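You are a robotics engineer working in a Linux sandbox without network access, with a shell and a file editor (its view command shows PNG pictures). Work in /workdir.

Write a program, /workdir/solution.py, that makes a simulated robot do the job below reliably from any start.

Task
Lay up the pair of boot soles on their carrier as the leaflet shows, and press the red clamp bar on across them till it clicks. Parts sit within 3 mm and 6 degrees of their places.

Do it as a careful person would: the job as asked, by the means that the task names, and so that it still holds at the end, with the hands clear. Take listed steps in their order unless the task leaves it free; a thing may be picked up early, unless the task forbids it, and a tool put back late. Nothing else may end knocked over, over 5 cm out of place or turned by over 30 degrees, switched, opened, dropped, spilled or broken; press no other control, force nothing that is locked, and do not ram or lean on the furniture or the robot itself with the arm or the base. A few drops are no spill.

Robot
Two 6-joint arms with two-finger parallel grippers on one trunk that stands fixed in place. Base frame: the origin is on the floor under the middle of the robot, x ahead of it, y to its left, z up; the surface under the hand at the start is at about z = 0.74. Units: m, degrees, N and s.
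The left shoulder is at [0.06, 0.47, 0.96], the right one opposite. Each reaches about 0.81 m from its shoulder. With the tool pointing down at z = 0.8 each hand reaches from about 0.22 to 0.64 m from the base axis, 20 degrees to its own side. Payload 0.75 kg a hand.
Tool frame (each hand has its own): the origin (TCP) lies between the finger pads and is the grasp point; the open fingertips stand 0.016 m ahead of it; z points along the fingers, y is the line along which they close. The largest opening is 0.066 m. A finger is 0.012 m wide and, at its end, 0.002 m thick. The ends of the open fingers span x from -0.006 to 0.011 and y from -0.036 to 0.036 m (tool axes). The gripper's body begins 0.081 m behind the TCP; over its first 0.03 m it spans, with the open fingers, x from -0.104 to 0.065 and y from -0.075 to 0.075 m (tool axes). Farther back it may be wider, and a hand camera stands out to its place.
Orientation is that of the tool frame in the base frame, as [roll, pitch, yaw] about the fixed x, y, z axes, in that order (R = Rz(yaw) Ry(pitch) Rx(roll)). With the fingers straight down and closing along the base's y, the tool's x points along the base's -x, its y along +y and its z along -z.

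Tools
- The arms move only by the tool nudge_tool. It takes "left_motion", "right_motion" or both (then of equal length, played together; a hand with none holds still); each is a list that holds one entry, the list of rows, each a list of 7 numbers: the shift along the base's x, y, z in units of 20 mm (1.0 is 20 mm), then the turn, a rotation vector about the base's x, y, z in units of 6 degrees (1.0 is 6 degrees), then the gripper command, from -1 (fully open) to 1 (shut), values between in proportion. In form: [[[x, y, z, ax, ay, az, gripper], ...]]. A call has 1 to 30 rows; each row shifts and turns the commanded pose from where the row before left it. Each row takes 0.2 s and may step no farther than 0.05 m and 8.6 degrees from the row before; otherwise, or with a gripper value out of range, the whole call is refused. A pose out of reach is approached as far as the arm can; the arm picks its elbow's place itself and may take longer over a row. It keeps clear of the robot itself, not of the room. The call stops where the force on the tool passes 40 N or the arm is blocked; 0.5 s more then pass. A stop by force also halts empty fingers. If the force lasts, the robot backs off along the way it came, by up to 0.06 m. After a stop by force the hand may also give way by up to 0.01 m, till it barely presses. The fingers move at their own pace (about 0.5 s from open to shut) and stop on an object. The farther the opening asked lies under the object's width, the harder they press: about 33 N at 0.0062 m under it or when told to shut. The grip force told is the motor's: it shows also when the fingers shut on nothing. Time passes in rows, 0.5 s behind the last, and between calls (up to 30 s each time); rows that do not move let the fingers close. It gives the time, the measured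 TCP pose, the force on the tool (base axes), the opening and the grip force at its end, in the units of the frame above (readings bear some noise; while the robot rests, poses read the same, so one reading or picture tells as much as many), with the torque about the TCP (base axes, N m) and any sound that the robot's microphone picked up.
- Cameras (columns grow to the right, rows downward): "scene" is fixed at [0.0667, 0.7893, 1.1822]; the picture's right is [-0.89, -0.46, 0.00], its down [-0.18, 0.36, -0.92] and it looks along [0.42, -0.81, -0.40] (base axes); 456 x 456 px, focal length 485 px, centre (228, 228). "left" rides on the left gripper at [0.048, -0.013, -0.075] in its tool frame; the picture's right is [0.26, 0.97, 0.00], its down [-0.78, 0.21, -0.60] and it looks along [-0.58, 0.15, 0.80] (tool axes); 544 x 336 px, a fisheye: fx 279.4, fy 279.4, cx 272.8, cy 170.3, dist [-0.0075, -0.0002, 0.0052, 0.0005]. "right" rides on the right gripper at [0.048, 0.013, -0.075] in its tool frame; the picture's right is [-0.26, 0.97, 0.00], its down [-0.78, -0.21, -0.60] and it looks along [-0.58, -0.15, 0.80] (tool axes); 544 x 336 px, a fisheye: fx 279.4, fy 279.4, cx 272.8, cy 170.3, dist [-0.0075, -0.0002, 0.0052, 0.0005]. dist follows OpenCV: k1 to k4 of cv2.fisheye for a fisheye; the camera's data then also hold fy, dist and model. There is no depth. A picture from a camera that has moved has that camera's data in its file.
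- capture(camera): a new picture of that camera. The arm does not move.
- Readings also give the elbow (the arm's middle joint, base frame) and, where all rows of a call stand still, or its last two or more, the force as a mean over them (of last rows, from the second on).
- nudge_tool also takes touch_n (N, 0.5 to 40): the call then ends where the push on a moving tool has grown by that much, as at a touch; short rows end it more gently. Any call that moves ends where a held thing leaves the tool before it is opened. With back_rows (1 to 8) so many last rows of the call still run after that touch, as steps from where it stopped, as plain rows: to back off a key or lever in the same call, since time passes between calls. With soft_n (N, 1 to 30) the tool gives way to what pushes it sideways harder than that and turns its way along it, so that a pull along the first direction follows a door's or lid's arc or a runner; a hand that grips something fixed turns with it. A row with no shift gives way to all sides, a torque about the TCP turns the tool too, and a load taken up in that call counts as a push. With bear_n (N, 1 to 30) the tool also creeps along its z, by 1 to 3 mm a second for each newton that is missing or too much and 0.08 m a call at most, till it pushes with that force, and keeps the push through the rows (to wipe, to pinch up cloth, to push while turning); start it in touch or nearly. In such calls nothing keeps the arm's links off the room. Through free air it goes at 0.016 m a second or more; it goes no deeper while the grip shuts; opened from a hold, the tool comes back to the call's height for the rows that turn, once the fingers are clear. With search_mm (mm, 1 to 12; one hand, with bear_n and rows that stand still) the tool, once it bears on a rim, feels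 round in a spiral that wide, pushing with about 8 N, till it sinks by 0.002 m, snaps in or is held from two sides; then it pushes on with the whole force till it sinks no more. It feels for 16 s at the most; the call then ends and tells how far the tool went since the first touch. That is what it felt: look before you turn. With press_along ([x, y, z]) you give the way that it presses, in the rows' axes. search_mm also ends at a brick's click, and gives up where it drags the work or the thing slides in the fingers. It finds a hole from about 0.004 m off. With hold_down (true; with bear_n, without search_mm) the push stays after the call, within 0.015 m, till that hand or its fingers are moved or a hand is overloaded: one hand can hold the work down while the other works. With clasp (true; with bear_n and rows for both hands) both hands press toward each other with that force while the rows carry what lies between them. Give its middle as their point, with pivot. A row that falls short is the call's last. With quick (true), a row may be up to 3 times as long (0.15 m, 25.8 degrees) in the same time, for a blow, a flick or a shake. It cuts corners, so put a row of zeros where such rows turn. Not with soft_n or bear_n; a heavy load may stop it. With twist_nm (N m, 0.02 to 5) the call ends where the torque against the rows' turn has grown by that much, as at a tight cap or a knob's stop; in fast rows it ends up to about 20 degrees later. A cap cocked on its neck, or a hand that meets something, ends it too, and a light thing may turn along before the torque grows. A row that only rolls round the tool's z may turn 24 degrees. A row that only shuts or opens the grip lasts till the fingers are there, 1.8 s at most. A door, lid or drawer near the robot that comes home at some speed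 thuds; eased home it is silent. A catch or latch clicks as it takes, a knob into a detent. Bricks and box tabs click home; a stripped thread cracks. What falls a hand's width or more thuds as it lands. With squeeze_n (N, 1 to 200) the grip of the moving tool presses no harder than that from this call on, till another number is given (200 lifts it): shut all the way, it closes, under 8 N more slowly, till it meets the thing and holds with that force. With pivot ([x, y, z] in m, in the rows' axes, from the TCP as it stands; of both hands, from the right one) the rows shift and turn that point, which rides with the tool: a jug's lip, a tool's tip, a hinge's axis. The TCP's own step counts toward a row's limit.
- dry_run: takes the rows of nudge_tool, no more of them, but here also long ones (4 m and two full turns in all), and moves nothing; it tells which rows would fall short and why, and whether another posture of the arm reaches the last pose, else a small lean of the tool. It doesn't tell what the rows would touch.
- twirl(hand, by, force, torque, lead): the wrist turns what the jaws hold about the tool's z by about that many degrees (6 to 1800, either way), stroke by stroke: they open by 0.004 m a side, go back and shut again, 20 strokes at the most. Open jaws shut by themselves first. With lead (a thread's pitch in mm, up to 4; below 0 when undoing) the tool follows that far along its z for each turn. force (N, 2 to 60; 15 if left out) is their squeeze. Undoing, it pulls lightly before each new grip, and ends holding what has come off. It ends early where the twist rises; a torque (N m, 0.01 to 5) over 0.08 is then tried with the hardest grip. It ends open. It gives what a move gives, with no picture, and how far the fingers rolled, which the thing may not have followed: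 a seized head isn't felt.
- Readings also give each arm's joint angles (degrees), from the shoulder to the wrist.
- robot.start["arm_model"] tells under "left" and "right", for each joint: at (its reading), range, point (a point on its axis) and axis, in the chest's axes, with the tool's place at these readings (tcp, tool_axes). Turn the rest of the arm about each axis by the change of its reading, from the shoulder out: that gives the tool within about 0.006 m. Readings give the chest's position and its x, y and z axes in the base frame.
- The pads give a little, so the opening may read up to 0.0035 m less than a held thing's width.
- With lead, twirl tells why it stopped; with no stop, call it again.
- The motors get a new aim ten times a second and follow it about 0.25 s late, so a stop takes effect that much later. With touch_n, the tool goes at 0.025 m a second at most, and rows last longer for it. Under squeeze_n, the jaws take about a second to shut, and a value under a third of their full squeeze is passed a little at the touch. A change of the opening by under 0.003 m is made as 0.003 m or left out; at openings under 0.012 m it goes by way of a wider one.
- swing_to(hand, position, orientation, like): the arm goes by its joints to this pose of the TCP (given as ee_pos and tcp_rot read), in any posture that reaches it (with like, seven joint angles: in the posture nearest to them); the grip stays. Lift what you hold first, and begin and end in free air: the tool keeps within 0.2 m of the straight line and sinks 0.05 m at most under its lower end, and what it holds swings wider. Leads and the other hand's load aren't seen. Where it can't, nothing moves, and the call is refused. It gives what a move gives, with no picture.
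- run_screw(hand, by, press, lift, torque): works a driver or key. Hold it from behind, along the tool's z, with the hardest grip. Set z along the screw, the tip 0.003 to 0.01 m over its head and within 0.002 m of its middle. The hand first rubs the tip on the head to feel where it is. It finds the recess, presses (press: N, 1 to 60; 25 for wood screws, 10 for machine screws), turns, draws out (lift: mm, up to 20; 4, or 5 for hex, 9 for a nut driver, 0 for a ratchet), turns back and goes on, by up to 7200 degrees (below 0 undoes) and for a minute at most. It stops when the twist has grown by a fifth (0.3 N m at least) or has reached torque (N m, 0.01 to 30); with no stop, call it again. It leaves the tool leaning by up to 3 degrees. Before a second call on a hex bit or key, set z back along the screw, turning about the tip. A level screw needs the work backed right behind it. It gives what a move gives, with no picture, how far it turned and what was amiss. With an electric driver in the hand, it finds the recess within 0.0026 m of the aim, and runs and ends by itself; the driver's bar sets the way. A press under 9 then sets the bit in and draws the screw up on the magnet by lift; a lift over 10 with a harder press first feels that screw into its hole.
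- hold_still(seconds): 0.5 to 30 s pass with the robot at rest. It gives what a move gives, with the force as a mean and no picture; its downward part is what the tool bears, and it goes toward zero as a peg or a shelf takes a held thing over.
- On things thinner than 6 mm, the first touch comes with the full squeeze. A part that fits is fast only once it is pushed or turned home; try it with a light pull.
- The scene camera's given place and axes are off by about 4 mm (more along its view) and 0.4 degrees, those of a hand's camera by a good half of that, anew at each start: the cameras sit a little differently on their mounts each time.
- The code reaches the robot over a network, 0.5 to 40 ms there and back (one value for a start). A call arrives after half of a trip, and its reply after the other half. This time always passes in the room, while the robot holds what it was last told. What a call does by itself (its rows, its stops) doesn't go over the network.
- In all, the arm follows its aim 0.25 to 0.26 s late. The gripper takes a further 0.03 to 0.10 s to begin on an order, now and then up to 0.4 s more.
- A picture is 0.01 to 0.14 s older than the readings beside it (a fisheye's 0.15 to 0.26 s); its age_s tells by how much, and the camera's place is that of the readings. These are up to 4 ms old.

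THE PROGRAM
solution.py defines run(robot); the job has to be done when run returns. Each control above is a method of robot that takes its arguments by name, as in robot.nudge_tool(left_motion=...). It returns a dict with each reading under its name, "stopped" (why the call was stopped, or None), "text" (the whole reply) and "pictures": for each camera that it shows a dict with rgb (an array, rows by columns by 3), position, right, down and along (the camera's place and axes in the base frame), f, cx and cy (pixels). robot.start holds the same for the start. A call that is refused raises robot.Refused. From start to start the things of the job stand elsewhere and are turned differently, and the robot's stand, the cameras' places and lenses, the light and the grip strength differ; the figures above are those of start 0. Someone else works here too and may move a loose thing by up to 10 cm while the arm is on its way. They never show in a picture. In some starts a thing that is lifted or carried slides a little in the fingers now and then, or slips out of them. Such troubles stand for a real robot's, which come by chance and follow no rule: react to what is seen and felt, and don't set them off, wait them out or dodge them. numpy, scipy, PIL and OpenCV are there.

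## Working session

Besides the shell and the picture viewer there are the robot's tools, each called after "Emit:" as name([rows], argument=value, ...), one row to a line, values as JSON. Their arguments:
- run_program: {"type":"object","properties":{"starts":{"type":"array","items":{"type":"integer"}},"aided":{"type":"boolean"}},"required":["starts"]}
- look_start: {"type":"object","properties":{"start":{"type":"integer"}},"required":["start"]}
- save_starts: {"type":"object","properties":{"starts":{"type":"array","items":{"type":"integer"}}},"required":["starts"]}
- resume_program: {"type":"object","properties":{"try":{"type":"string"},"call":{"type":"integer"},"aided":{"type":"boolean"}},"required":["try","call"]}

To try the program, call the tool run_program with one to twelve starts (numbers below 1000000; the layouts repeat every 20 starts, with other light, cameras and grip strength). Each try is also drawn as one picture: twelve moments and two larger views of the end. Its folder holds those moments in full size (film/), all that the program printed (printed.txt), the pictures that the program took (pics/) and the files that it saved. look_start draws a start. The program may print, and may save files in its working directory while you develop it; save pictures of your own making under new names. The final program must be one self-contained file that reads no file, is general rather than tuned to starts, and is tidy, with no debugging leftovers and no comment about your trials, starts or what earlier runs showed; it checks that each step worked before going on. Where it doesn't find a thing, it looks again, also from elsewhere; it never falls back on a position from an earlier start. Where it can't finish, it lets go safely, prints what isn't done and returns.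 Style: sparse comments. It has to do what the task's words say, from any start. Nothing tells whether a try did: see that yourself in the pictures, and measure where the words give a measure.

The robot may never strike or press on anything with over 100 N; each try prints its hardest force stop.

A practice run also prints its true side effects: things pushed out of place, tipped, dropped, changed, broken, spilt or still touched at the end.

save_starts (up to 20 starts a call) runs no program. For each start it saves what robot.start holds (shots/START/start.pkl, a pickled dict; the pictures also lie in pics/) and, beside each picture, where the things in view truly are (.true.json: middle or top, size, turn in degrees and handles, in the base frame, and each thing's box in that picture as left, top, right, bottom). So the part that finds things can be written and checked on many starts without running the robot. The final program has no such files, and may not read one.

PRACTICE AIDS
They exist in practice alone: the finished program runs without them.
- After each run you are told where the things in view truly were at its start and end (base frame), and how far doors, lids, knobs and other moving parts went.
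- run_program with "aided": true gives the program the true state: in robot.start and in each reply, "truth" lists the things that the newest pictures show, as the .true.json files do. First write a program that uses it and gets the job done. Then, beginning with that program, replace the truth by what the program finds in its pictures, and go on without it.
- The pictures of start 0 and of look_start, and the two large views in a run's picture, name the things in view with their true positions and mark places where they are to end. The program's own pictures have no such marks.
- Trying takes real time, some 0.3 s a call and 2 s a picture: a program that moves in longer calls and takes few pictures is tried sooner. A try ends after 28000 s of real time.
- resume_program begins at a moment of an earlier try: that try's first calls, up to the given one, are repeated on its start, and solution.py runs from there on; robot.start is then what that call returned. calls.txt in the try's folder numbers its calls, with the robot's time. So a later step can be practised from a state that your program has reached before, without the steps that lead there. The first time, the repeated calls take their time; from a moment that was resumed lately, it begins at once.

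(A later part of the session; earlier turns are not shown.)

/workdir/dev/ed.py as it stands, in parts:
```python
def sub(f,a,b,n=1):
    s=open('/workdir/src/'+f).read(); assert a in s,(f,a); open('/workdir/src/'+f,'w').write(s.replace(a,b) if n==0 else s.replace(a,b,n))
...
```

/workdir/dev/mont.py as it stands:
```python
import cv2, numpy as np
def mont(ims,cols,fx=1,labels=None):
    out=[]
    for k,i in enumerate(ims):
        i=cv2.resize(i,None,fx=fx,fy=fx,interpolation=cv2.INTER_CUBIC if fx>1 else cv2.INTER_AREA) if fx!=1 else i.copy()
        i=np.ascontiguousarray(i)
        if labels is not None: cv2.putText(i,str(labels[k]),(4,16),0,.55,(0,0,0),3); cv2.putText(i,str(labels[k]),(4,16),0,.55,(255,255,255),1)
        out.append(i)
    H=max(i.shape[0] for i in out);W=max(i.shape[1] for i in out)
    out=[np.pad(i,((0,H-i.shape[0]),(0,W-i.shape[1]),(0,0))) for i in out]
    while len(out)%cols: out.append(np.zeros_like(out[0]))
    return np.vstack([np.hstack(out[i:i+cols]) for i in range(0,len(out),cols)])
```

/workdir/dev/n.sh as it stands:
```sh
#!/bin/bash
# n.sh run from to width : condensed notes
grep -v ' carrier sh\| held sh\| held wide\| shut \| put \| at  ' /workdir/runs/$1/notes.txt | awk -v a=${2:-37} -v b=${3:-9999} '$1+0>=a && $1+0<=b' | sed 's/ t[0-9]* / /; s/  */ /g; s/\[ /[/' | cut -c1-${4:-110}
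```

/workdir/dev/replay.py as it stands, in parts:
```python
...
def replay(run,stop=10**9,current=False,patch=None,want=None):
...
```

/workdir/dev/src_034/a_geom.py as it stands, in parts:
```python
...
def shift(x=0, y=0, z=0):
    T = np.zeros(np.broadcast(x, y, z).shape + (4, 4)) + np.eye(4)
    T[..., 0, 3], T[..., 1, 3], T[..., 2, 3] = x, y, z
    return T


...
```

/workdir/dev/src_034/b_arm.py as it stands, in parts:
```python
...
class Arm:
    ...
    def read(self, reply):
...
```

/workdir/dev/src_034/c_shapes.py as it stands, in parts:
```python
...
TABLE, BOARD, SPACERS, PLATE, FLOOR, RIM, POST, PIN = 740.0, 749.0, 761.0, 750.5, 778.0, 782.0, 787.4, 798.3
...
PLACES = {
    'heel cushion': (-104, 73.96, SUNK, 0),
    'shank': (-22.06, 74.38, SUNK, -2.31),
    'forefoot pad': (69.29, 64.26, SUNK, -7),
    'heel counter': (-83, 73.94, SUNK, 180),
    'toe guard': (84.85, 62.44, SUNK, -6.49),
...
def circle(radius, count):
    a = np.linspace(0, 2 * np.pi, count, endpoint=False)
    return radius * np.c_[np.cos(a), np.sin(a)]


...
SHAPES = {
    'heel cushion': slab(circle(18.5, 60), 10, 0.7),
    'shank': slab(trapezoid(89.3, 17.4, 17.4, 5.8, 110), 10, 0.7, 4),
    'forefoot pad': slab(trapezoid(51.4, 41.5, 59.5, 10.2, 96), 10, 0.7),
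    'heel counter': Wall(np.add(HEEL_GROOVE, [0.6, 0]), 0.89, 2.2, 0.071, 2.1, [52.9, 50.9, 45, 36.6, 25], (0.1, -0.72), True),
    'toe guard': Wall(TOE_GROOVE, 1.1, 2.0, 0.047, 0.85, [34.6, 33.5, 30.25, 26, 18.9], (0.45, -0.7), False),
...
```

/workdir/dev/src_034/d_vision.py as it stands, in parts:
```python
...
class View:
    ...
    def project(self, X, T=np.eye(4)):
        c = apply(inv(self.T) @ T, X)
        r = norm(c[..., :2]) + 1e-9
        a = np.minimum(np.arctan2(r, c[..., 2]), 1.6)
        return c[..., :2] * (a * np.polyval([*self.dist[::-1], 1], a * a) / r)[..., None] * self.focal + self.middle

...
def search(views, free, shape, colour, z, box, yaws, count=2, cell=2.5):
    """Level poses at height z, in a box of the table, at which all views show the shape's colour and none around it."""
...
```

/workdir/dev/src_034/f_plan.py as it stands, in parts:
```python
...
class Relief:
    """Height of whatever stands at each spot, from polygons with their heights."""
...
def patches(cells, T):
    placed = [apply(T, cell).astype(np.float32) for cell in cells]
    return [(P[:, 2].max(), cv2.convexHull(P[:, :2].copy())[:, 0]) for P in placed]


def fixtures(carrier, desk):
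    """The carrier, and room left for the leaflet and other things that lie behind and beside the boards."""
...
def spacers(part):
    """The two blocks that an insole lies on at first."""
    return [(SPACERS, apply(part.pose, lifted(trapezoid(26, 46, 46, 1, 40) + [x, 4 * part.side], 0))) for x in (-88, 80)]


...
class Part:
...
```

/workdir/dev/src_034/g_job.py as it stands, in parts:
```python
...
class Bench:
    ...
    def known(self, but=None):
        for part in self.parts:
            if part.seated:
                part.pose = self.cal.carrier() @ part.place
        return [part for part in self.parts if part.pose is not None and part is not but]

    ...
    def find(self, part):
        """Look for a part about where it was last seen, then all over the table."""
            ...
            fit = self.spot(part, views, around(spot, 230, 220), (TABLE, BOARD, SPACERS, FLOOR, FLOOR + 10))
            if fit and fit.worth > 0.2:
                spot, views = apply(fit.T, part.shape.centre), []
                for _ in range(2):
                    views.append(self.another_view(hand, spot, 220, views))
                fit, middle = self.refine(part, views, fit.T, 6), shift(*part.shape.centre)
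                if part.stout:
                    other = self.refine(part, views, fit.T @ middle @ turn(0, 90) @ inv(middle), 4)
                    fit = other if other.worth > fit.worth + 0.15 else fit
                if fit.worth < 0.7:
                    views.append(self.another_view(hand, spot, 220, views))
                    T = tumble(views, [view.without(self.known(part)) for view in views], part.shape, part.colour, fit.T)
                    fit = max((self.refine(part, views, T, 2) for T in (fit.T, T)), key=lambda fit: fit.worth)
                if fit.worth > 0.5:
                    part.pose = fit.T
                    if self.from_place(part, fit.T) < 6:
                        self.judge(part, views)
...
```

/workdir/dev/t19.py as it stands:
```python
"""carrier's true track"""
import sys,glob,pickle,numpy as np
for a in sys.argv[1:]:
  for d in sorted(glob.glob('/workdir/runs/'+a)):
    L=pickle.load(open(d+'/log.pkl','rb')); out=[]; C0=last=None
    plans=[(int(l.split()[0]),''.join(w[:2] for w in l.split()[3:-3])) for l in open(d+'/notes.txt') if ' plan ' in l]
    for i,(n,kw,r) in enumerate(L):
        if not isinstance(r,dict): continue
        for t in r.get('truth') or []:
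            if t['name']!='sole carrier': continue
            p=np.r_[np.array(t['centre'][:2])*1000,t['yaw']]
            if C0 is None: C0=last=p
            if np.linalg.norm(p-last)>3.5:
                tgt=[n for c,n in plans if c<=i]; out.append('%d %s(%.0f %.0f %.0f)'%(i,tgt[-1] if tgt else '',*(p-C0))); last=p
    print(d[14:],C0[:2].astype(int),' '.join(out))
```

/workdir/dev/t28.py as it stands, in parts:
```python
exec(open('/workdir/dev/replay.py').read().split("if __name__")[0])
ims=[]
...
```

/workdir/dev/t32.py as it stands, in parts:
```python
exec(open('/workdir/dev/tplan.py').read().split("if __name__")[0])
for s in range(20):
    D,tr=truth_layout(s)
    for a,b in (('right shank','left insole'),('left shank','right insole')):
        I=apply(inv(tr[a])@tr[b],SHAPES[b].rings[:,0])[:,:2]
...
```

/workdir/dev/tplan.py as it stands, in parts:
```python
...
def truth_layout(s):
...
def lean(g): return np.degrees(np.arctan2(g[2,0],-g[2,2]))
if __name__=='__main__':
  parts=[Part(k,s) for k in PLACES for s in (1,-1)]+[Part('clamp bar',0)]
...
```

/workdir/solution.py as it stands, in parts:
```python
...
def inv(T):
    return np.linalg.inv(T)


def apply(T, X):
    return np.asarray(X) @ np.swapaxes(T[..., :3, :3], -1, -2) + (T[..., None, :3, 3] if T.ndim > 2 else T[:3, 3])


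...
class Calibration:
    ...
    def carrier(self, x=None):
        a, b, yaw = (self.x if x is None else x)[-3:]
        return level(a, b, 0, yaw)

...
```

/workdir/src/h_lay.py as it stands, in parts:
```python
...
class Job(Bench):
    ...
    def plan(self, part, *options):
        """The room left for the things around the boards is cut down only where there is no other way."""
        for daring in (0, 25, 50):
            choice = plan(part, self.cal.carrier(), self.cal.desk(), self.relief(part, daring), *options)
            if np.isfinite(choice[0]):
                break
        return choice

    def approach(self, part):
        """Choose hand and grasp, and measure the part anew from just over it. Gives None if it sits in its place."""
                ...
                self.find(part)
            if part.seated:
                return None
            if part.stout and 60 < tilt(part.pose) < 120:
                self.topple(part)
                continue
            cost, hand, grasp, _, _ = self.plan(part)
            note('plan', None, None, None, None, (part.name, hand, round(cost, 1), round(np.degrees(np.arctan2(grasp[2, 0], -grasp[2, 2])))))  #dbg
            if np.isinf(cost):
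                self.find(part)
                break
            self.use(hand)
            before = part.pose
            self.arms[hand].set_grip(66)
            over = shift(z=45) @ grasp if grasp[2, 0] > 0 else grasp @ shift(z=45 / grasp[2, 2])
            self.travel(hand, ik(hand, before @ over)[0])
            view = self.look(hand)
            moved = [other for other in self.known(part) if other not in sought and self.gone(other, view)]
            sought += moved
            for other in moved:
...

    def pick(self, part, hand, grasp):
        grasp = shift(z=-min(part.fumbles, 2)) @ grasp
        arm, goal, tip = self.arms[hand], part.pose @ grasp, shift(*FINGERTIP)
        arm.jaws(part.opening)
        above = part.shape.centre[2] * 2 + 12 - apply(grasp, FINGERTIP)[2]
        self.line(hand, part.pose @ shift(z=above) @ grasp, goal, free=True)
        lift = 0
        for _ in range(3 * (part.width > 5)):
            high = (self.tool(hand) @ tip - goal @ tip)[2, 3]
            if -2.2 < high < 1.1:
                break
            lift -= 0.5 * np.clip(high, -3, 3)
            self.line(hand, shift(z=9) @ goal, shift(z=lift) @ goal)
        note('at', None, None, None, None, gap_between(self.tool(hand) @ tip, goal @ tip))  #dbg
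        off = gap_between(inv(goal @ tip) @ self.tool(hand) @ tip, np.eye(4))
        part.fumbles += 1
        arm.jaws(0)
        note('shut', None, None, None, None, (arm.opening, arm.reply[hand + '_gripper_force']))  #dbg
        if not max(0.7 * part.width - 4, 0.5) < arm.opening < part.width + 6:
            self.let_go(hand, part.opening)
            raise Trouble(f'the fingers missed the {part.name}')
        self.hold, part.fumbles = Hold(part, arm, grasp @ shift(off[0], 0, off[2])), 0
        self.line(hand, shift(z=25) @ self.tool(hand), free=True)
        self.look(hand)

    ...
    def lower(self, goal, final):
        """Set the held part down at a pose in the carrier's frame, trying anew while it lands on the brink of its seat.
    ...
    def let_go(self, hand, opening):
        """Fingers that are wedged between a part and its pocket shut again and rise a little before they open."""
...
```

```bash
cd /workdir && python3 - <<'E'
import glob,re,numpy as np
for d in sorted(glob.glob('/workdir/runs/0[23]*/notes.txt')):
    k=None; L=open(d).read().split('\n')
    if d<'/workdir/runs/027': continue
    for i,l in enumerate(L):
        if ' plan ' in l: k=' '.join(l.split()[3:])
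        if ' at  ' in l:
            v=[float(x) for x in re.search(r'\[(.*)\]',l).group(1).split()]
            if v[2]>2.5: print(d[14:26],l.split()[0],k,np.round(v[:3],1),'|',L[i+1].split('shut')[-1][:14],'|',L[i+2][9:60])
E
sed -n 1,60p src/d_vision.py | head -5; grep -n "def ramp" -A4 src/*.py; grep -n "def grown" -A4 src/*.py
```

```text
027_start120 211 left heel counter left 0.5 10 [ 1.3 -2.4  2.8] |   1.3 33.2 | held sh0.80 n96 [-0.77 -0.83  0.14  0.56  0.53  2.5
027_start122 594 right insole right 0.9 0 [1.5 1.7 3. ] |   56.4 32.8 |  held sh0.89 n107 [-0.27  0.52 -0.38 -0.08 -0.06 -0
027_start124 116 right shank right 27.2 10 [2.1 1.7 3.8] |   0.0 25.6 | TROUBLE  the fingers missed the right shank
027_start129 328 right toe guard right 5.2 20 [0.8 0.8 3.4] |   2.0 32.8 | held sh0.90 n88 [-2.8  -0.55 -1.24  0.48 -0.61  2.4
027_start133 418 right toe guard right 6.7 25 [0.1 0.2 2.9] |   1.7 29.0 | held sh0.84 n40 [-0.29 -0.46  0.06  0.62  0.82  1.9
027_start135 360 right toe guard right 6.1 40 [-0.3  0.8  2.9] |   1.5 33.2 | held sh0.85 n131 [-4.27  0.86 -1.94  1.25 -0.39 -3.
027_start138 403 left toe guard left 1.1 30 [0.3 0.1 3.2] |   2.2 33.6 | held sh0.82 n116 [-1.32 -0.73 -0.14 -0.38 -0.07  1.
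027_start138 424 right toe guard right 8.0 35 [ 1.5 -0.5  4.3] |   1.4 32.9 | held sh0.78 n116 [-1.68  0.6  -3.22  1.53  0.03 -1.
030_start146 410 right toe guard right 16.3 -40 [-0.7  1.9  3. ] |   1.6 33.0 | held sh0.76 n85 [ 0.9   0.12  0.13  0.49 -1.69  1.2
030_start157 328 left heel counter left 0.5 10 [ 0.5 -0.9  2.9] |   1.7 33.2 | held sh0.85 n93 [ 0.59 -0.96 -0.64 -0.09 -2.57  2.5
030_start177 90 left heel cushion left 0.2 10 [ 0.3 -0.8  3.4] |   35.1 32.4 | eld sh0.72 n46 [ 0.07  0.39  0.37  0.3  -0.02  0.05
030_start177 524 right insole right 0.9 0 [3.2 3.2 4.6] |   55.9 33.3 |  held sh0.84 n103 [ 0.27  0.45 -0.3   0.8  -1.22  0
030_start197 727 clamp bar right 27.1 45 [3.5 4.2 9.3] |   13.100000000 |  held sh0.53 n71 [ 0.72 -1.18  0.55 -0.72 -0.36  0.
031_start144 120 right shank right 26.0 10 [1.1 1.8 4.2] |   16.8 32.6 | held sh0.81 n70 [ 0.27 -0.29  0.88  1.12  1.37 -0.6
031_start155 320 right heel counter right 0.5 10 [1.  2.3 2.8] |   2.0 32.9 | held sh0.76 n97 [ 0.06  0.76 -0.65 -0.6   0.68  0.1
031_start159 462 right toe guard right 4.8 25 [1.8 1.5 2.8] |   2.1 30.7 |  held sh0.90 n88 [-3.94 -0.54  0.19  0.59 -0.57  4.
031_start161 324 left heel counter left 0.5 10 [ 0.8 -0.5  2.6] |   2.6 29.0 | held sh0.75 n98 [-0.16 -0.81  0.35 -0.2   1.38 -3.5
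031_start217 353 left toe guard left 9.1 40 [ 2.  -0.2  3.6] |   1.9 29.0 | held sh0.86 n119 [-1.78 -0.78 -0.89 -1.51  0.13  2.
033_start241 287 left toe guard left 7.2 35 [0.4 0.  2.6] |   2.3 32.8 | held sh0.89 n102 [-1.81  0.82 -0.78  0.11 -0.08 -1.
033_start244 44 left heel cushion left 0.2 10 [ 0.6 -0.8  4.7] |   0.0 25.8 | ROUBLE  the fingers missed the left heel cushion
033_start244 204 right shank right 26.9 10 [0.9 2.1 4.4] |   0.0 25.6 | TROUBLE  the fingers missed the right shank
033_start244 402 right toe guard right 2.0 35 [ 0.4 -0.   3.9] |   1.9 32.7 | held sh0.85 n96 [-0.44  0.66 -2.91  0.5  -2.41  0.1
033_start254 434 right toe guard right 0.6 20 [ 1.  -0.2  3.1] |   2.3 32.8 | held sh0.88 n108 [-2.06  0.56 -1.46 -0.04  0.11 -1.
033_start256 288 left toe guard left 5.5 25 [ 0.7 -1.9  2.8] |   1.3 33.1 | held sh0.87 n78 [-1.14  1.01 -0.81 -0.49  0.05 -1.6
033_start257 324 right toe guard right 2.8 40 [0.7 0.6 3. ] |   1.6 33.2 | held sh0.80 n113 [-1.99  1.   -2.78  1.54  0.16 -1.
033_start258 306 left heel counter left 0.5 10 [ 1.  -0.5  2.5] |   1.6 33.2 | held sh0.68 n90 [-1.07 -0.38 -0.08  1.   -0.86  1.8
034_start264 160 right shank right 26.7 10 [0.9 1.5 4.3] |   0.0 22.4 | TROUBLE  the fingers missed the right shank
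034_start264 618 right shank left 26.0 -50 [ 4.4 -0.2  8.3] |   1.6 29.1 |  TROUBLE  the fingers missed the right shank
034_start269 268 right toe guard right 5.2 20 [0.7 0.6 3.1] |   2.2 32.9 | held sh0.89 n82 [-2.92 -0.57 -1.89  0.42 -0.44  2.2
034_start273 493 right insole right 1.3 0 [1.2 0.7 2.7] |   56.800000000 |  held sh0.90 n93 [-0.09 -0.04  1.36 -0.29 -0.41  0.


# ---------------------------------------------------------------- pictures


src/d_vision.py:11:def ramp(value, zero, one):
src/d_vision.py-12-    return np.clip((value - zero) / (one - zero), 0, 1)
src/d_vision.py-13-
src/d_vision.py-14-
src/d_vision.py-15-def grown(image, radius):
src/d_vision.py:15:def grown(image, radius):
src/d_vision.py-16-    return cv2.dilate(image, cv2.getStructuringElement(cv2.MORPH_ELLIPSE, (2 * radius + 1,) * 2))
src/d_vision.py-17-
src/d_vision.py-18-
src/d_vision.py-19-def sample(image, uv):
```

```bash
cd /workdir && python3 - <<'E'
import glob,re,numpy as np
for d in sorted(glob.glob('/workdir/runs/0[23]*/notes.txt')):
    L=open(d).read().split('\n')
    for i,l in enumerate(L):
        m=re.search(r'^(\d+) t\d+ (.*) sh[\d.]+ n\d+ \[(.*)\]',l)
        if m and ('shank' in m.group(2) or 'pad' in m.group(2) or 'cushion' in m.group(2) or 'bar' in m.group(2)) and 'held' not in l:
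            v=[float(x) for x in m.group(3).split()]
            if len(v)==8 and 75<v[7]<105:
                p=re.search(r'\[(.*)\]',L[i-1]); w=[float(x) for x in p.group(1).split()] if p else [0]*8
                if len(w)==8 and v[6]>w[6]+0.03: print(d[14:26],m.group(1),m.group(2),w[6],v[6])
E
```

```text
021_start52/ 61 left heel cushion 0.02 0.28
021_start52/ 86 left heel cushion 0.03 0.15
026_start8/n 61 right shank 0.62 0.94
034_start264 179 right shank 0.72 0.87
034_start264 324 right shank 0.52 0.57
034_start264 393 right shank 0.43 0.47
034_start264 496 right shank 0.39 0.52
034_start264 557 right shank 0.5 0.54
034_start264 608 right shank 0.53 0.57
```

```bash
cd /workdir && cat > dev/t33.py <<'E'
exec(open('/workdir/dev/tplan.py').read().split("if __name__")[0])
o=SHAPES['left insole'].rings[:,0,:2].astype(np.float32); m=cv2.moments(o); print('com',m['m10']/m['m00'],m['m01']/m['m00'],o.min(0),o.max(0))
parts=[Part(k,s) for k in PLACES for s in (1,-1)]+[Part('clamp bar',0)]
D,tr=truth_layout(4); C=D
for p in parts: p.pose=tr.get(p.name)
BL=[x for p in parts[10:12] for x in spacers(p)]
for p in parts[:3]: p.pose=C@p.place
p=parts[3]; ins=parts[10]; here=ins.pose
for dx,w in ((0,0),(0,6),(0,8),(0,10),(0,12),(0,14),(0,16),(0,20),(20,8),(20,10),(20,12),(-20,10)):
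    ins.pose=here@shift(dx,-w)
    R=Relief(fixtures(C,D)+BL+[x for q in parts if q is not p and q.pose is not None for x in patches(q.shape.cells,q.pose)],BOARD)
    c,h,g,goal,final=plan(p,C,D,R); print(dx,w,round(c,1),h,lean(g),g[:3,3],final)
E
python3 dev/t33.py; python3 - <<'E'
import json,glob
n=set()
for f in glob.glob('/workdir/shots/4/**/*.true.json',recursive=True):
    d=json.load(open(f)); d=d if isinstance(d,list) else d.get('things',d)
    for t in d: n.add((t['name'],tuple(t['centre']),tuple(t.get('size',[]))))
for x in sorted(n): print(x)
E
ls runs/034_start263/pics | grep right.png | tail -40 | tr '\n' ' '
```

```text
com 7.990082700509721 -0.9547861965280451 [-140.65  -52.15] [139.73  41.64]
0 0 25.0 right 9.999999999999993 [ 4.37  0.   22.09] True
0 6 24.0 right 19.999999999999993 [-36.17   0.    21.75] True
0 8 4.0 right 24.999999999999996 [-36.99   0.    21.38] True
0 10 2.8 right 9.999999999999993 [-25.63   0.    22.09] True
0 12 1.4 right 9.999999999999993 [-5.63  0.   22.09] True
0 14 1.2 right 9.999999999999993 [ 4.37  0.   22.09] True
0 16 0.4 right 9.999999999999993 [-5.63  0.   22.09] True
0 20 0.2 right 9.999999999999993 [ 4.37  0.   22.09] True
20 8 2.8 right 9.999999999999993 [-25.63   0.    22.09] True
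20 10 1.2 right 9.999999999999993 [ 4.37  0.   22.09] True
20 12 1.2 right 9.999999999999993 [ 4.37  0.   22.09] True
-20 10 21.0 right 34.99999999999999 [-21.61   0.    20.26] True
('clamp bar', (0.497, -0.513, 0.756), (0.21, 0.024, 0.014))
('forefoot pad', (0.533, 0.15, 0.754), (0.056, 0.052, 0.01))
('forefoot pad', (0.554, -0.263, 0.754), (0.056, 0.052, 0.01))
('heel counter', (0.33, 0.181, 0.773), (0.078, 0.064, 0.052))
('heel counter', (0.352, -0.256, 0.775), (0.078, 0.064, 0.052))
('heel cushion', (0.458, 0.145, 0.754), (0.038, 0.038, 0.01))
('heel cushion', (0.479, -0.255, 0.754), (0.038, 0.038, 0.01))
('left insole', (0.5, -0.44, 0.763), (0.094, 0.281, 0.005))
('nylon shank', (0.478, 0.228, 0.754), (0.018, 0.09, 0.01))
('nylon shank', (0.534, -0.386, 0.754), (0.018, 0.09, 0.01))
('right insole', (0.487, 0.329, 0.763), (0.094, 0.281, 0.005))
('sole carrier', (0.488, -0.05, 0.769), (0.27, 0.33, 0.058))
('sole parts board', (0.488, 0.24, 0.75), (0.28, 0.33, 0.021))
('sole parts board', (0.504, -0.371, 0.75), (0.32, 0.33, 0.021))
('toe guard', (0.613, 0.158, 0.766), (0.098, 0.06, 0.034))
('toe guard', (0.661, -0.245, 0.765), (0.098, 0.06, 0.034))
304_right.png 309_right.png 312_right.png 315_right.png 322_right.png 328_right.png 330_right.png 335_right.png 338_right.png 341_right.png 349_right.png 352_right.png 378_right.png 383_right.png 385_right.png 395_right.png 400_right.png 402_right.png 428_right.png 434_right.png 436_right.png 441_right.png 446_right.png 449_right.png 451_right.png 453_right.png 457_right.png 469_right.png 475_right.png 479_right.png 482_right.png 545_right.png 548_right.png 551_right.png 553_right.png 559_right.png 563_right.png 568_right.png 573_right.png 576_right.png 
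```

```bash
cd /workdir && python3 - <<'E'
import cv2,glob
exec(open('/workdir/dev/mont.py').read())
d='/workdir/runs/034_start263/pics/'
ims=[cv2.imread(d+f) for f in ('395_right.png','400_right.png','402_right.png','428_right.png','434_right.png','436_right.png')]
cv2.imwrite('/workdir/v/b.png',mont(ims,3,1.1))
E
grep -n "plan.*insole\|plan.*bar" runs/034_start263/notes.txt
```

```text
377:416 t884 plan  left insole right 8.0 30
387:436 t934 plan  left insole left 1.7 0
403:459 t982 plan  right insole left 2.2 -10
429:498 t1070 plan  clamp bar right 4.3 30
```

View /workdir/v/b.png

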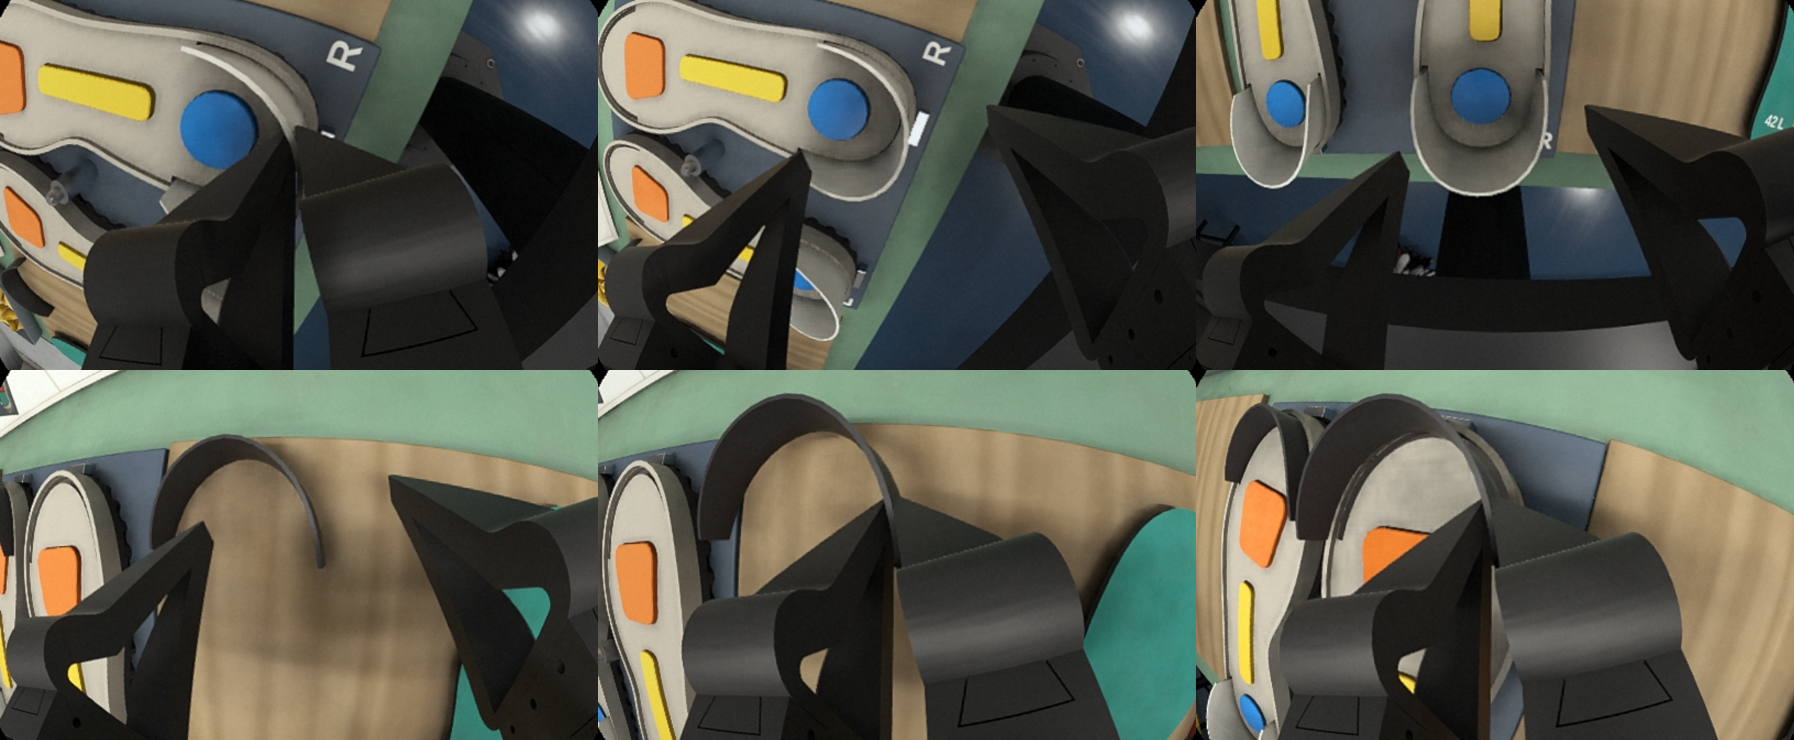

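```bash
cd /workdir && cat > dev/t34.py <<'E'
exec(open('/workdir/dev/replay.py').read().split("if __name__")[0])
G,N=replay('034_start263',520,want=list(range(498,521)))
job=G['job']; ims=[]
seen=set()
for n in N:
    v=n['view']
    if v is None or n['call'] in seen: continue
    seen.add(n['call']); im=cv2.resize(v.rgb[...,::-1].clip(0,255).astype(np.uint8),None,fx=1.6,fy=1.6,interpolation=cv2.INTER_CUBIC)
    for z,P in job.blocks:
        P=P.copy(); P[:,2]=z
        for u in (v.project(P,np.eye(4))+.5)*1.6-.5: cv2.circle(im,(int(u[0]),int(u[1])),1,(255,0,255),-1)
    ims.append(im)
cv2.imwrite('/workdir/v/b.png',mont(ims[:2],2))
E
python3 dev/t34.py
```

```text
(no output)
```

View /workdir/v/b.png

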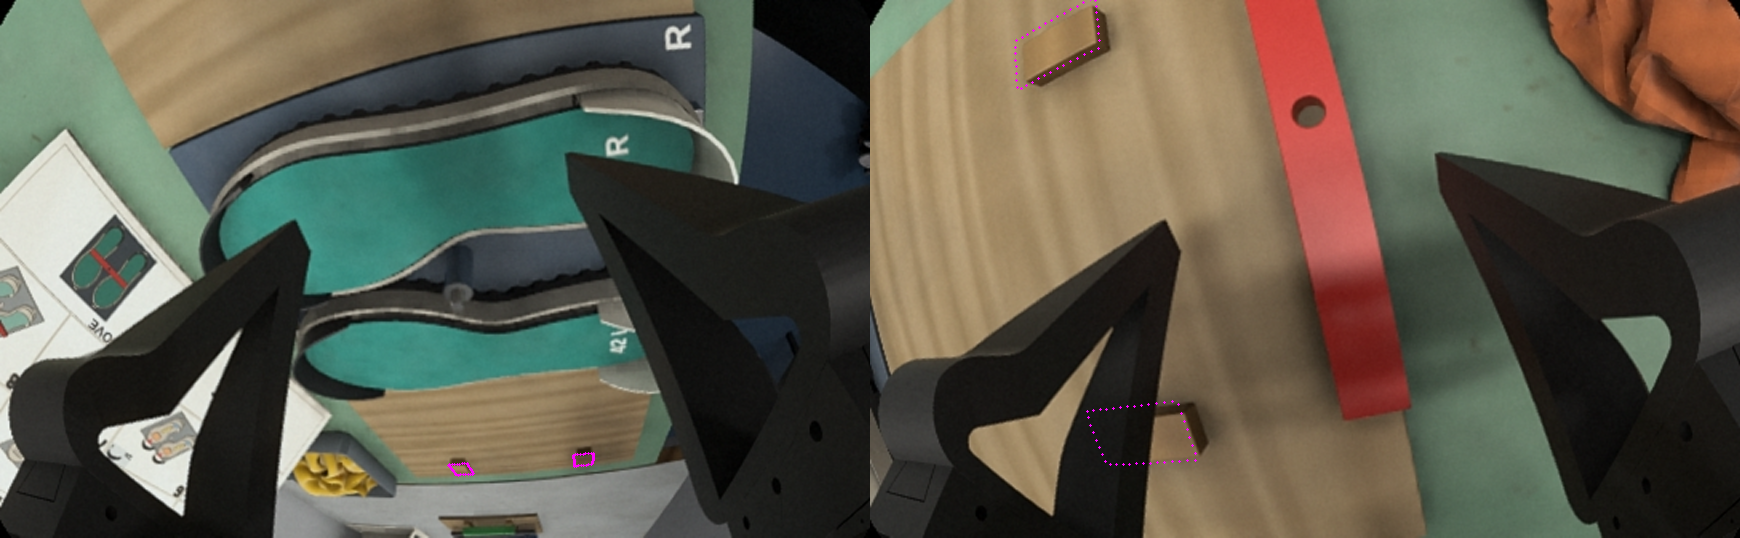

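```bash
cd /workdir && cat > /tmp/e2.py <<'E'
exec(open('/workdir/dev/ed.py').read())
sub('h_lay.py','''            if np.isinf(cost):
                self.find(part)
                break
''','''            if cost > 12 and part.kind != 'insole' and self.make_room(part, cost):
                continue
            if np.isinf(cost):
                self.find(part)
                break
''')
sub('h_lay.py','''    def pick(self, part, hand, grasp):
''','''    def make_room(self, part, cost):
        """Shift an insole on its spacers where that frees a part beside it; tells whether it did."""
        for insole in self.known(part):
            here, costs = insole.pose, []
            x, y, _ = apply(inv(here) @ part.pose, part.shape.centre)
            if insole.kind != 'insole' or insole.seated or abs(x) > 190 or abs(y) > 90:
                continue
            ways = shift([0, 20, -20, 0], np.array([10, 10, 10, 22]) * -np.sign(y))
            for way, risk in zip(ways, (0, 0, 0, 6)):
                insole.pose = here @ way
                costs.append(self.plan(part)[0] + risk)
            insole.pose = here
            choice = min(costs) < cost - 6 and self.approach(insole)
            if choice:
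                self.pick(insole, *choice)
                self.lower(inv(self.cal.carrier()) @ self.hold.origin @ ways[np.argmin(costs)], False)
                self.let_go(self.hold.hand, insole.opening)
                return True
        return False

    def pick(self, part, hand, grasp):
''')
sub('g_job.py','fit = other if other.worth > fit.worth + 0.15 else fit','fit = other if other.worth > fit.worth + 0.2 else fit')
E
python3 /tmp/e2.py; ./build.sh dev; python3 dev/lint.py solution.py; cat dev/t12.py | head -20; grep -n '' runs/034_start264/calls.txt | sed -n '150,156p'; grep -n '' runs/034_start266/calls.txt | sed -n '625,630p'
```

```text
unused local at spline
unused local s trapezoid
unused local slack slab
unused local corners __init__
unused local along hide_fingers
unused local clipped colour
unused local score search
unused local random tumble
unused local scale tumble
unused local rim fixtures
unused local gap ways_to_hold
undefined T in top
undefined margin in top
unused local tools costs
unused local free spot
unused local yaws spot
unused local sought approach
unused local placed reach
unused local way topple
unused local top press
unused globals []
unused attrs ['__getattr__']
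unknown attrs []
exec(open('/workdir/dev/replay.py').read().split("if __name__")[0])
G,N=replay('024_start60',stop=40,current=True)
for n in N: print(n['call'],n['what'],n['fit'] and round(n['fit'].share,2),end='; ')
print(G['job'].cal.desk()[:2,3],G['job'].cal.carrier()[:2,3])
150:150 340.6 s capture
151:151 344.4 s nudge_tool
152:152 344.4 s capture
153:153 352.4 s nudge_tool
154:154 357.7 s nudge_tool
155:155 357.7 s capture
156:156 359.2 s nudge_tool
625:625 1327.0 s nudge_tool
626:626 1327.0 s capture
627:627 1331.4 s nudge_tool
628:628 1331.5 s capture
629:629 1333.9 s nudge_tool
630:630 1335.0 s nudge_tool
```

Emit:
run_program(starts=[264,244,284,266,277,286], aided=true)

```text
start 264: the program ran to its end; ended at 1288 s after 605 calls; force stops 0; side effects: none; picture: runs/035_start264/film.png
truly, at the start (base frame, m): sole carrier middle [0.488, -0.05, 0.769], turned -90.0 degrees; heel counter middle [0.33, 0.181, 0.773], turned -173.0 degrees; toe guard middle [0.613, 0.158, 0.766], turned -90.0 degrees; heel cushion middle [0.458, 0.145, 0.754], turned -90.0 degrees; nylon shank middle [0.478, 0.228, 0.754], turned -90.0 degrees; forefoot pad middle [0.533, 0.15, 0.754], turned -90.0 degrees; left insole middle [0.5, -0.44, 0.763], turned -93.0 degrees; heel counter middle [0.352, -0.256, 0.775], turned 33.0 degrees; toe guard middle [0.661, -0.245, 0.765], turned 177.0 degrees; heel cushion middle [0.479, -0.255, 0.754], turned -92.0 degrees; nylon shank middle [0.534, -0.385, 0.754], turned -93.0 degrees; forefoot pad middle [0.554, -0.263, 0.754], turned -92.0 degrees; right insole middle [0.487, 0.329, 0.763], turned -90.0 degrees; clamp bar middle [0.498, -0.513, 0.756], turned 178.0 degrees; sole parts board middle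 [0.504, -0.371, 0.75], turned -92.0 degrees; sole parts board middle [0.488, 0.24, 0.75], turned -90.0 degrees
truly, at the end (base frame, m): sole carrier middle [0.489, -0.054, 0.769], turned -90.0 degrees; heel counter middle [0.371, 0.02, 0.798], turned -90.0 degrees; toe guard middle [0.606, 0.003, 0.789], turned -98.0 degrees; left insole middle [0.489, 0.011, 0.784], turned -90.0 degrees; heel counter middle [0.37, -0.128, 0.798], turned -90.0 degrees; toe guard middle [0.605, -0.114, 0.789], turned -84.0 degrees; right insole middle [0.486, -0.12, 0.784], turned -91.0 degrees; clamp bar middle [0.489, -0.054, 0.794], turned 90.0 degrees; sole parts board middle [0.504, -0.371, 0.75], turned -92.0 degrees; sole parts board middle [0.488, 0.24, 0.75], turned -90.0 degrees; orange t-shirt middle [0.507, -0.747, 0.784], its own corners (two of the hem, then the upper outer ends) [[0.601, -0.739, 0.744], [0.496, -0.767, 0.742], [0.587, -0.618, 0.752], [0.576, -0.807, 0.741]], the middle of its top edge [0.396, -0.715, 0.744], 12% lying open; edge fence middle [0.593, 0.702, 0.769], turned -180.0 degrees
Both soles are laid up and the clamp bar has clicked.

start 244: the program ran to its end; ended at 1172 s after 532 calls; force stops 0; side effects: none; picture: runs/035_start244/film.png
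truly, at the start (base frame, m): sole carrier middle [0.488, -0.05, 0.769], turned -90.0 degrees; heel counter middle [0.33, 0.181, 0.773], turned -173.0 degrees; toe guard middle [0.613, 0.158, 0.766], turned -90.0 degrees; heel cushion middle [0.458, 0.145, 0.754], turned -90.0 degrees; nylon shank middle [0.478, 0.228, 0.754], turned -90.0 degrees; forefoot pad middle [0.533, 0.15, 0.754], turned -90.0 degrees; left insole middle [0.5, -0.44, 0.763], turned -93.0 degrees; heel counter middle [0.352, -0.256, 0.775], turned 33.0 degrees; toe guard middle [0.661, -0.245, 0.765], turned 177.0 degrees; heel cushion middle [0.479, -0.255, 0.754], turned -92.0 degrees; nylon shank middle [0.534, -0.385, 0.754], turned -93.0 degrees; forefoot pad middle [0.554, -0.263, 0.754], turned -92.0 degrees; right insole middle [0.487, 0.329, 0.763], turned -90.0 degrees; clamp bar middle [0.498, -0.513, 0.756], turned 178.0 degrees; sole parts board middle [0.504, -0.371, 0.75], turned -92.0 degrees; sole parts board middle [0.488, 0.24, 0.75], turned -90.0 degrees
truly, at the end (base frame, m): sole carrier middle [0.494, -0.052, 0.769], turned -90.0 degrees; heel counter middle [0.376, 0.022, 0.798], turned -89.0 degrees; toe guard middle [0.611, 0.007, 0.789], turned -97.0 degrees; left insole middle [0.493, 0.014, 0.784], turned -90.0 degrees; heel counter middle [0.377, -0.127, 0.798], turned -90.0 degrees; toe guard middle [0.611, -0.11, 0.789], turned -84.0 degrees; right insole middle [0.493, -0.117, 0.784], turned -90.0 degrees; clamp bar middle [0.494, -0.052, 0.794], turned 91.0 degrees; sole parts board middle [0.504, -0.371, 0.75], turned -92.0 degrees; sole parts board middle [0.488, 0.24, 0.75], turned -90.0 degrees; orange t-shirt middle [0.507, -0.747, 0.784],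 its own corners (two of the hem, then the upper outer ends) [[0.601, -0.739, 0.744], [0.496, -0.767, 0.742], [0.587, -0.618, 0.752], [0.576, -0.807, 0.741]], the middle of its top edge [0.396, -0.715, 0.744], 12% lying open; edge fence middle [0.593, 0.702, 0.769], turned -180.0 degrees
Both soles are laid up and the clamp bar has clicked.

start 284: the program ran to its end; ended at 1153 s after 521 calls; force stops 0; side effects: none; picture: runs/035_start284/film.png
truly, at the start (base frame, m): sole carrier middle [0.488, -0.05, 0.769], turned -90.0 degrees; heel counter middle [0.33, 0.181, 0.773], turned -173.0 degrees; toe guard middle [0.613, 0.158, 0.766], turned -90.0 degrees; heel cushion middle [0.458, 0.145, 0.754], turned -90.0 degrees; nylon shank middle [0.478, 0.228, 0.754], turned -90.0 degrees; forefoot pad middle [0.533, 0.15, 0.754], turned -90.0 degrees; left insole middle [0.5, -0.44, 0.763], turned -93.0 degrees; heel counter middle [0.352, -0.256, 0.775], turned 33.0 degrees; toe guard middle [0.661, -0.245, 0.765], turned 177.0 degrees; heel cushion middle [0.479, -0.255, 0.754], turned -93.0 degrees; nylon shank middle [0.534, -0.386, 0.754], turned -93.0 degrees; forefoot pad middle [0.554, -0.263, 0.754], turned -93.0 degrees; right insole middle [0.487, 0.329, 0.763], turned -90.0 degrees; clamp bar middle [0.497, -0.513, 0.756], turned 177.0 degrees; sole parts board middle [0.504, -0.371, 0.75], turned -93.0 degrees; sole parts board middle [0.488, 0.24, 0.75], turned -90.0 degrees
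truly, at the end (base frame, m): sole carrier middle [0.494, -0.049, 0.769], turned -89.0 degrees; heel counter middle [0.376, 0.024, 0.798], turned -90.0 degrees; toe guard middle [0.61, 0.011, 0.789], turned -97.0 degrees; left insole middle [0.493, 0.016, 0.784], turned -89.0 degrees; heel counter middle [0.378, -0.125, 0.798], turned -90.0 degrees; toe guard middle [0.612, -0.107, 0.789], turned -84.0 degrees; right insole middle [0.495, -0.114, 0.784], turned -89.0 degrees; clamp bar middle [0.494, -0.049, 0.794], turned 91.0 degrees; sole parts board middle [0.504, -0.371, 0.75], turned -93.0 degrees; sole parts board middle [0.488, 0.24, 0.75], turned -90.0 degrees; orange t-shirt middle [0.506, -0.748, 0.784], its own corners (two of the hem, then the upper outer ends) [[0.6, -0.739, 0.744], [0.496, -0.767, 0.742], [0.587, -0.619, 0.752], [0.575, -0.807, 0.741]], the middle of its top edge [0.396, -0.715, 0.744], 12% lying open; edge fence middle [0.593, 0.702, 0.769], turned -180.0 degrees
Both soles are laid up and the clamp bar has clicked.

start 266: the program ran to its end; ended at 1259 s after 576 calls; force stops 0; side effects: none; picture: runs/035_start266/film.png
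truly, at the start (base frame, m): sole carrier middle [0.538, 0.05, 0.769], turned -90.0 degrees; heel counter middle [0.413, 0.271, 0.775], turned 76.0 degrees; toe guard middle [0.663, 0.258, 0.766], turned -90.0 degrees; heel cushion middle [0.508, 0.245, 0.754], turned -90.0 degrees; nylon shank middle [0.528, 0.328, 0.754], turned -90.0 degrees; forefoot pad middle [0.583, 0.25, 0.754], turned -90.0 degrees; left insole middle [0.548, -0.336, 0.763], turned -89.0 degrees; heel counter middle [0.411, -0.162, 0.775], turned -167.0 degrees; toe guard middle [0.693, -0.175, 0.766], turned 117.0 degrees; heel cushion middle [0.525, -0.192, 0.754], turned -54.0 degrees; nylon shank middle [0.442, -0.275, 0.754], turned 86.0 degrees; forefoot pad middle [0.59, -0.156, 0.754], turned -89.0 degrees; right insole middle [0.537, 0.429, 0.763], turned -90.0 degrees; clamp bar middle [0.55, -0.409, 0.756], turned -179.0 degrees; sole parts board middle [0.538, 0.34, 0.75], turned -90.0 degrees
truly, at the end (base frame, m): sole carrier middle [0.508, 0.059, 0.769], turned -91.0 degrees; heel counter middle [0.391, 0.135, 0.798], turned -92.0 degrees; toe guard middle [0.625, 0.117, 0.789], turned -98.0 degrees; left insole middle [0.507, 0.124, 0.784], turned -91.0 degrees; heel counter middle [0.389, -0.013, 0.798], turned -91.0 degrees; toe guard middle [0.624, -0.001, 0.789], turned -84.0 degrees; right insole middle [0.506, -0.006, 0.784], turned -91.0 degrees; clamp bar middle [0.508, 0.059, 0.794], turned 89.0 degrees; sole parts board middle [0.538, 0.34, 0.75], turned -90.0 degrees; sole parts board middle [0.547, -0.267, 0.75], turned -89.0 degrees; orange t-shirt middle [0.556, -0.648, 0.784], its own corners (two of the hem, then the upper outer ends) [[0.65,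 -0.639, 0.744], [0.546, -0.667, 0.742], [0.637, -0.519, 0.752], [0.625, -0.707, 0.741]], the middle of its top edge [0.446, -0.615, 0.744], 12% lying open
Both soles are laid up and the clamp bar has clicked.

start 277: the program ran to its end; ended at 1322 s after 621 calls; force stops 0; side effects: none; picture: runs/035_start277/film.png
truly, at the start (base frame, m): sole carrier middle [0.588, -0.05, 0.769], turned -90.0 degrees; heel counter middle [0.472, 0.206, 0.775], turned 63.0 degrees; toe guard middle [0.713, 0.158, 0.766], turned -90.0 degrees; heel cushion middle [0.558, 0.145, 0.754], turned -90.0 degrees; nylon shank middle [0.609, 0.241, 0.754], turned -166.0 degrees; forefoot pad middle [0.633, 0.15, 0.754], turned -90.0 degrees; left insole middle [0.604, -0.44, 0.763], turned -90.0 degrees; heel counter middle [0.483, -0.25, 0.775], turned -3.0 degrees; toe guard middle [0.747, -0.297, 0.766], turned -103.0 degrees; heel cushion middle [0.576, -0.256, 0.754], turned -90.0 degrees; nylon shank middle [0.535, -0.345, 0.754], turned -110.0 degrees; forefoot pad middle [0.651, -0.261, 0.754], turned -90.0 degrees; right insole middle [0.587, 0.329, 0.763], turned -90.0 degrees; clamp bar middle [0.604, -0.513, 0.756], turned 180.0 degrees; edge fence middle [0.693, 0.702, 0.769], turned -180.0 degrees; plate board middle [0.693, 0.768, 0.75], turned -90.0 degrees
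truly, at the end (base frame, m): sole carrier middle [0.576, -0.056, 0.769], turned -90.0 degrees; heel counter middle [0.458, 0.018, 0.798], turned -90.0 degrees; toe guard middle [0.692, 0.003, 0.789], turned -98.0 degrees; left insole middle [0.575, 0.008, 0.784], turned -90.0 degrees; heel counter middle [0.458, -0.13, 0.798], turned -90.0 degrees; toe guard middle [0.692, -0.113, 0.789], turned -82.0 degrees; right insole middle [0.575, -0.121, 0.784], turned -90.0 degrees; clamp bar middle [0.576, -0.056, 0.794], turned -90.0 degrees; sole parts board middle [0.605, -0.371, 0.75], turned -90.0 degrees; sole parts board middle [0.588, 0.24, 0.75], turned -90.0 degrees
Both soles are laid up and the clamp bar has clicked.

start 286: the program ran to its end; ended at 1296 s after 594 calls; force stops 0; side effects: none; picture: runs/035_start286/film.png
truly, at the start (base frame, m): sole carrier middle [0.538, 0.05, 0.769], turned -90.0 degrees; heel counter middle [0.413, 0.271, 0.775], turned 76.0 degrees; toe guard middle [0.663, 0.258, 0.766], turned -90.0 degrees; heel cushion middle [0.508, 0.245, 0.754], turned -90.0 degrees; nylon shank middle [0.528, 0.328, 0.754], turned -90.0 degrees; forefoot pad middle [0.583, 0.25, 0.754], turned -90.0 degrees; left insole middle [0.548, -0.336, 0.763], turned -89.0 degrees; heel counter middle [0.411, -0.162, 0.775], turned -167.0 degrees; toe guard middle [0.693, -0.175, 0.766], turned 117.0 degrees; heel cushion middle [0.525, -0.192, 0.754], turned -54.0 degrees; nylon shank middle [0.442, -0.275, 0.754], turned 86.0 degrees; forefoot pad middle [0.59, -0.156, 0.754], turned -89.0 degrees; right insole middle [0.537, 0.429, 0.763], turned -90.0 degrees; clamp bar middle [0.55, -0.409, 0.756], turned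 -179.0 degrees; sole parts board middle [0.538, 0.34, 0.75], turned -90.0 degrees; sole parts board middle [0.547, -0.267, 0.75], turned -89.0 degrees
truly, at the end (base frame, m): sole carrier middle [0.509, 0.057, 0.769], turned -89.0 degrees; heel counter middle [0.39, 0.129, 0.798], turned -89.0 degrees; toe guard middle [0.625, 0.117, 0.789], turned -96.0 degrees; left insole middle [0.508, 0.122, 0.784], turned -89.0 degrees; heel counter middle [0.392, -0.019, 0.798], turned -89.0 degrees; toe guard middle [0.626, 0.0, 0.789], turned -82.0 degrees; right insole middle [0.508, -0.008, 0.784], turned -89.0 degrees; clamp bar middle [0.509, 0.057, 0.794], turned 91.0 degrees; sole parts board middle [0.538, 0.34, 0.75], turned -90.0 degrees; sole parts board middle [0.547, -0.267, 0.75], turned -89.0 degrees; orange t-shirt middle [0.556, -0.648, 0.784], its own corners (two of the hem, then the upper outer ends) [[0.65, -0.639, 0.744], [0.546, -0.667, 0.742], [0.637, -0.519, 0.752], [0.625, -0.707, 0.741]], the middle of its top edge [0.446, -0.615, 0.744], 12% lying open
Both soles are laid up and the clamp bar has clicked.
```

```bash
cd /workdir; python3 dev/s.py '035*' | fold -w 230; python3 dev/fin.py '035*'; python3 dev/t19.py '035*'; dev/n.sh 035_start284 95 140 130
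```

```text
== 035_start244
36 lehecu l10 p1. | 64 rihecu r10 p1. | 91 lesh l15 p1. | 122 rish r10(26.7) | 122 lein r-20 p1 | 139 rish r20 p1. | 165 lefopa l35 p2. | 210 rifopa r25 p2. | 242 leheco l10 p3. | 281 riheco r10 p1. | 306 letogu l40 p3. | 351 rito
gu r35 p2........... | 400 lein r-20 p2. | 433 riin l35 p1 r0 p1... | 492 clba r15 p1. | 518 reach 15 {523 snap} 25.
== 035_start264
36 lehecu l10 p1. | 56 rihecu r10 p1. | 78 lesh l15 p7. | 177 rish r10(26.6) | 177 lein r-20 p1 | 194 rish r10 p1. | 216 lefopa l35 p1. | 248 rifopa r25 p1. | 278 leheco l10 p3. | 317 riheco r10 p6. | 385 letogu l40 p2. | 427 rito
gu r35 p1...... i[0.2 1.0 2.1 w0.8].... | 465 lein r-20 p1. | 491 riin l35 p1 r0 p3... | 566 clba r15 p1. | 590 reach 15 {595 snap} 25.
== 035_start266
 | 36 reach | 41 post | 48 lehecu l10 p5. | 107 rihecu r10 p2. | 145 lesh l10 p1. | 169 rish r15 p5. | 230 lefopa l25 p1. | 252 rifopa r25 p1 r40 p2. | 298 leheco l10 p1. | 320 riheco r10 p2. | 354 letogu l30 p1. | 381 ritogu r35 
p1 r40 p1 i[0.8 -0.0 2.0 w0.8].......... | 439 lein r25(9.7) p1 l0 p1. | 482 riin l-20 p1... | 521 clba r10 p1 r40 p1. | 559 reach 15 {566 snap} 25.
== 035_start277
 | 36 reach | 41 post | 48 lehecu l10 p1. | 78 rihecu r10 p1. | 98 lesh l25 p2. | 135 rish r10 p4. | 176 lefopa l25(9.3) p1 l40 p5. | 250 rifopa r25 p1. | 272 leheco l10 p1. | 296 riheco r10 p7 i[3.5 0.6 6.0 w0.9] i[3.4 0.6 6.1 w0
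.9] <356 the right heel counter does not sit in its place> r10 p1. | 377 letogu l40 p1 l45 p1 i[-0.6 0.6 2.7 w0.8]. | 421 ritogu r40 p1...... i[0.7 -0.8 2.2 w0.8]... i[2.1 -1.2 -1.8 w0.8] | 460 lein r0 p1 r30 p1. | 503 riin l40(9.
8) p1 r0 p2. | 554 reach | 558 post... | 580 clba r30 p1. | 606 reach 15 25 {612 snap} 30.
== 035_start284
36 lehecu l10 p1. | 67 rihecu r10 r10 p1. | 109 lesh l15 p2. | 156 rish r10(27.1) | 156 lein r-20 p1 | 173 rish r10 p1. | 197 lefopa l35 p1. | 228 rifopa r25 p1. | 252 leheco l10 p2. | 286 riheco r10 p3. | 323 letogu l40 p1. | 346
 ritogu r35 p2........... | 399 lein r-20 p1. | 425 riin l20 p1 r5 p1... | 483 clba r15 p1. | 507 reach 15 {512 snap} 25.
== 035_start286
 | 36 reach | 42 post | 49 lehecu l10 p1. | 74 rihecu r10 p2. | 114 lesh l10 p2. | 154 rish r15 p2. | 192 lefopa l20 p1. | 216 rifopa r25 p1 r40 p5. | 309 leheco l10 p1. | 333 riheco r10 p2. | 363 letogu l30 p1. | 386 ritogu r-40(
16.2) p1 r45 p2 i[0.7 0.3 -0.1 w0.6].......... | 450 lein r30(9.3) p1 l-5 p1. | 493 riin l-20 p1... | 534 clba r10 p1 r40 p1. | 578 reach 15 {585 snap} 25.
035_start244 
035_start264 lgua(0.0 -2.0 0.0 y-2 t0 @604) rins(-2.0 -1.0 0.0 y-1 t0 @604)
035_start266 
035_start277 rgua(-1.0 2.0 0.0 y2 t0 @620)
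035_start284 
035_start286 
035_start244 [488 -50] 237 rifopa(5 -1 0)
035_start264 [488 -50] 243 lefopa(0 -4 0)
035_start266 [538  50] 42 (-29 6 0) 102 lehecu(-31 11 0)
035_start277 [588 -50] 42 (-55 -6 0) 558 riin(-52 -8 0) 559 riin(-22 2 -1) 615 clba(-12 -6 0)
035_start284 [488 -50] 247 rifopa(7 2 1)
035_start286 [538  50] 43 (-29 4 0)
96 dry [1.24 1.28 1.2 -0.1 ]
98 dry [-1.3 -0.28 1.06 0.25]
100 dry [0.43 -1.76 -2.04 -0.32]
102 poke [1.03 -0.99 -0.12 1.43 1.64 1.72 -0.8 ]
109 right heel cushion sh0.87 n120 [0.72 -0.71 0.85 0.44 0.08 0.01 0.87 0.45]
109 inspect [0.72 -0.71 0.85 0.44 0.08 0.01 0.87]
109 plan left shank left 0.3 15
114 left shank sh0.89 n110 [0.56 -0.92 0.76 -0.1 -0.07 0. 0.89 0.63]
123 dry [0.34 1.84 1. 0.19]
125 dry [0.92 -1.22 1.31 0.04]
127 dry [-0.93 -0.4 -0.88 -0.31]
129 dry [0.26 0.84 -1.27 0.04]
131 dry [-0.85 0.93 -1.62 -0. ]
133 dry [0.42 -1.43 -1. -0.03]
135 poke [2.36 -1.95 -0.21 3.13 5.48 8.32 1.4 ]
138 dry [-0.14 0.73 0.7 0.05]
140 dry [-0.36 -0.67 1.95 0.17]
```

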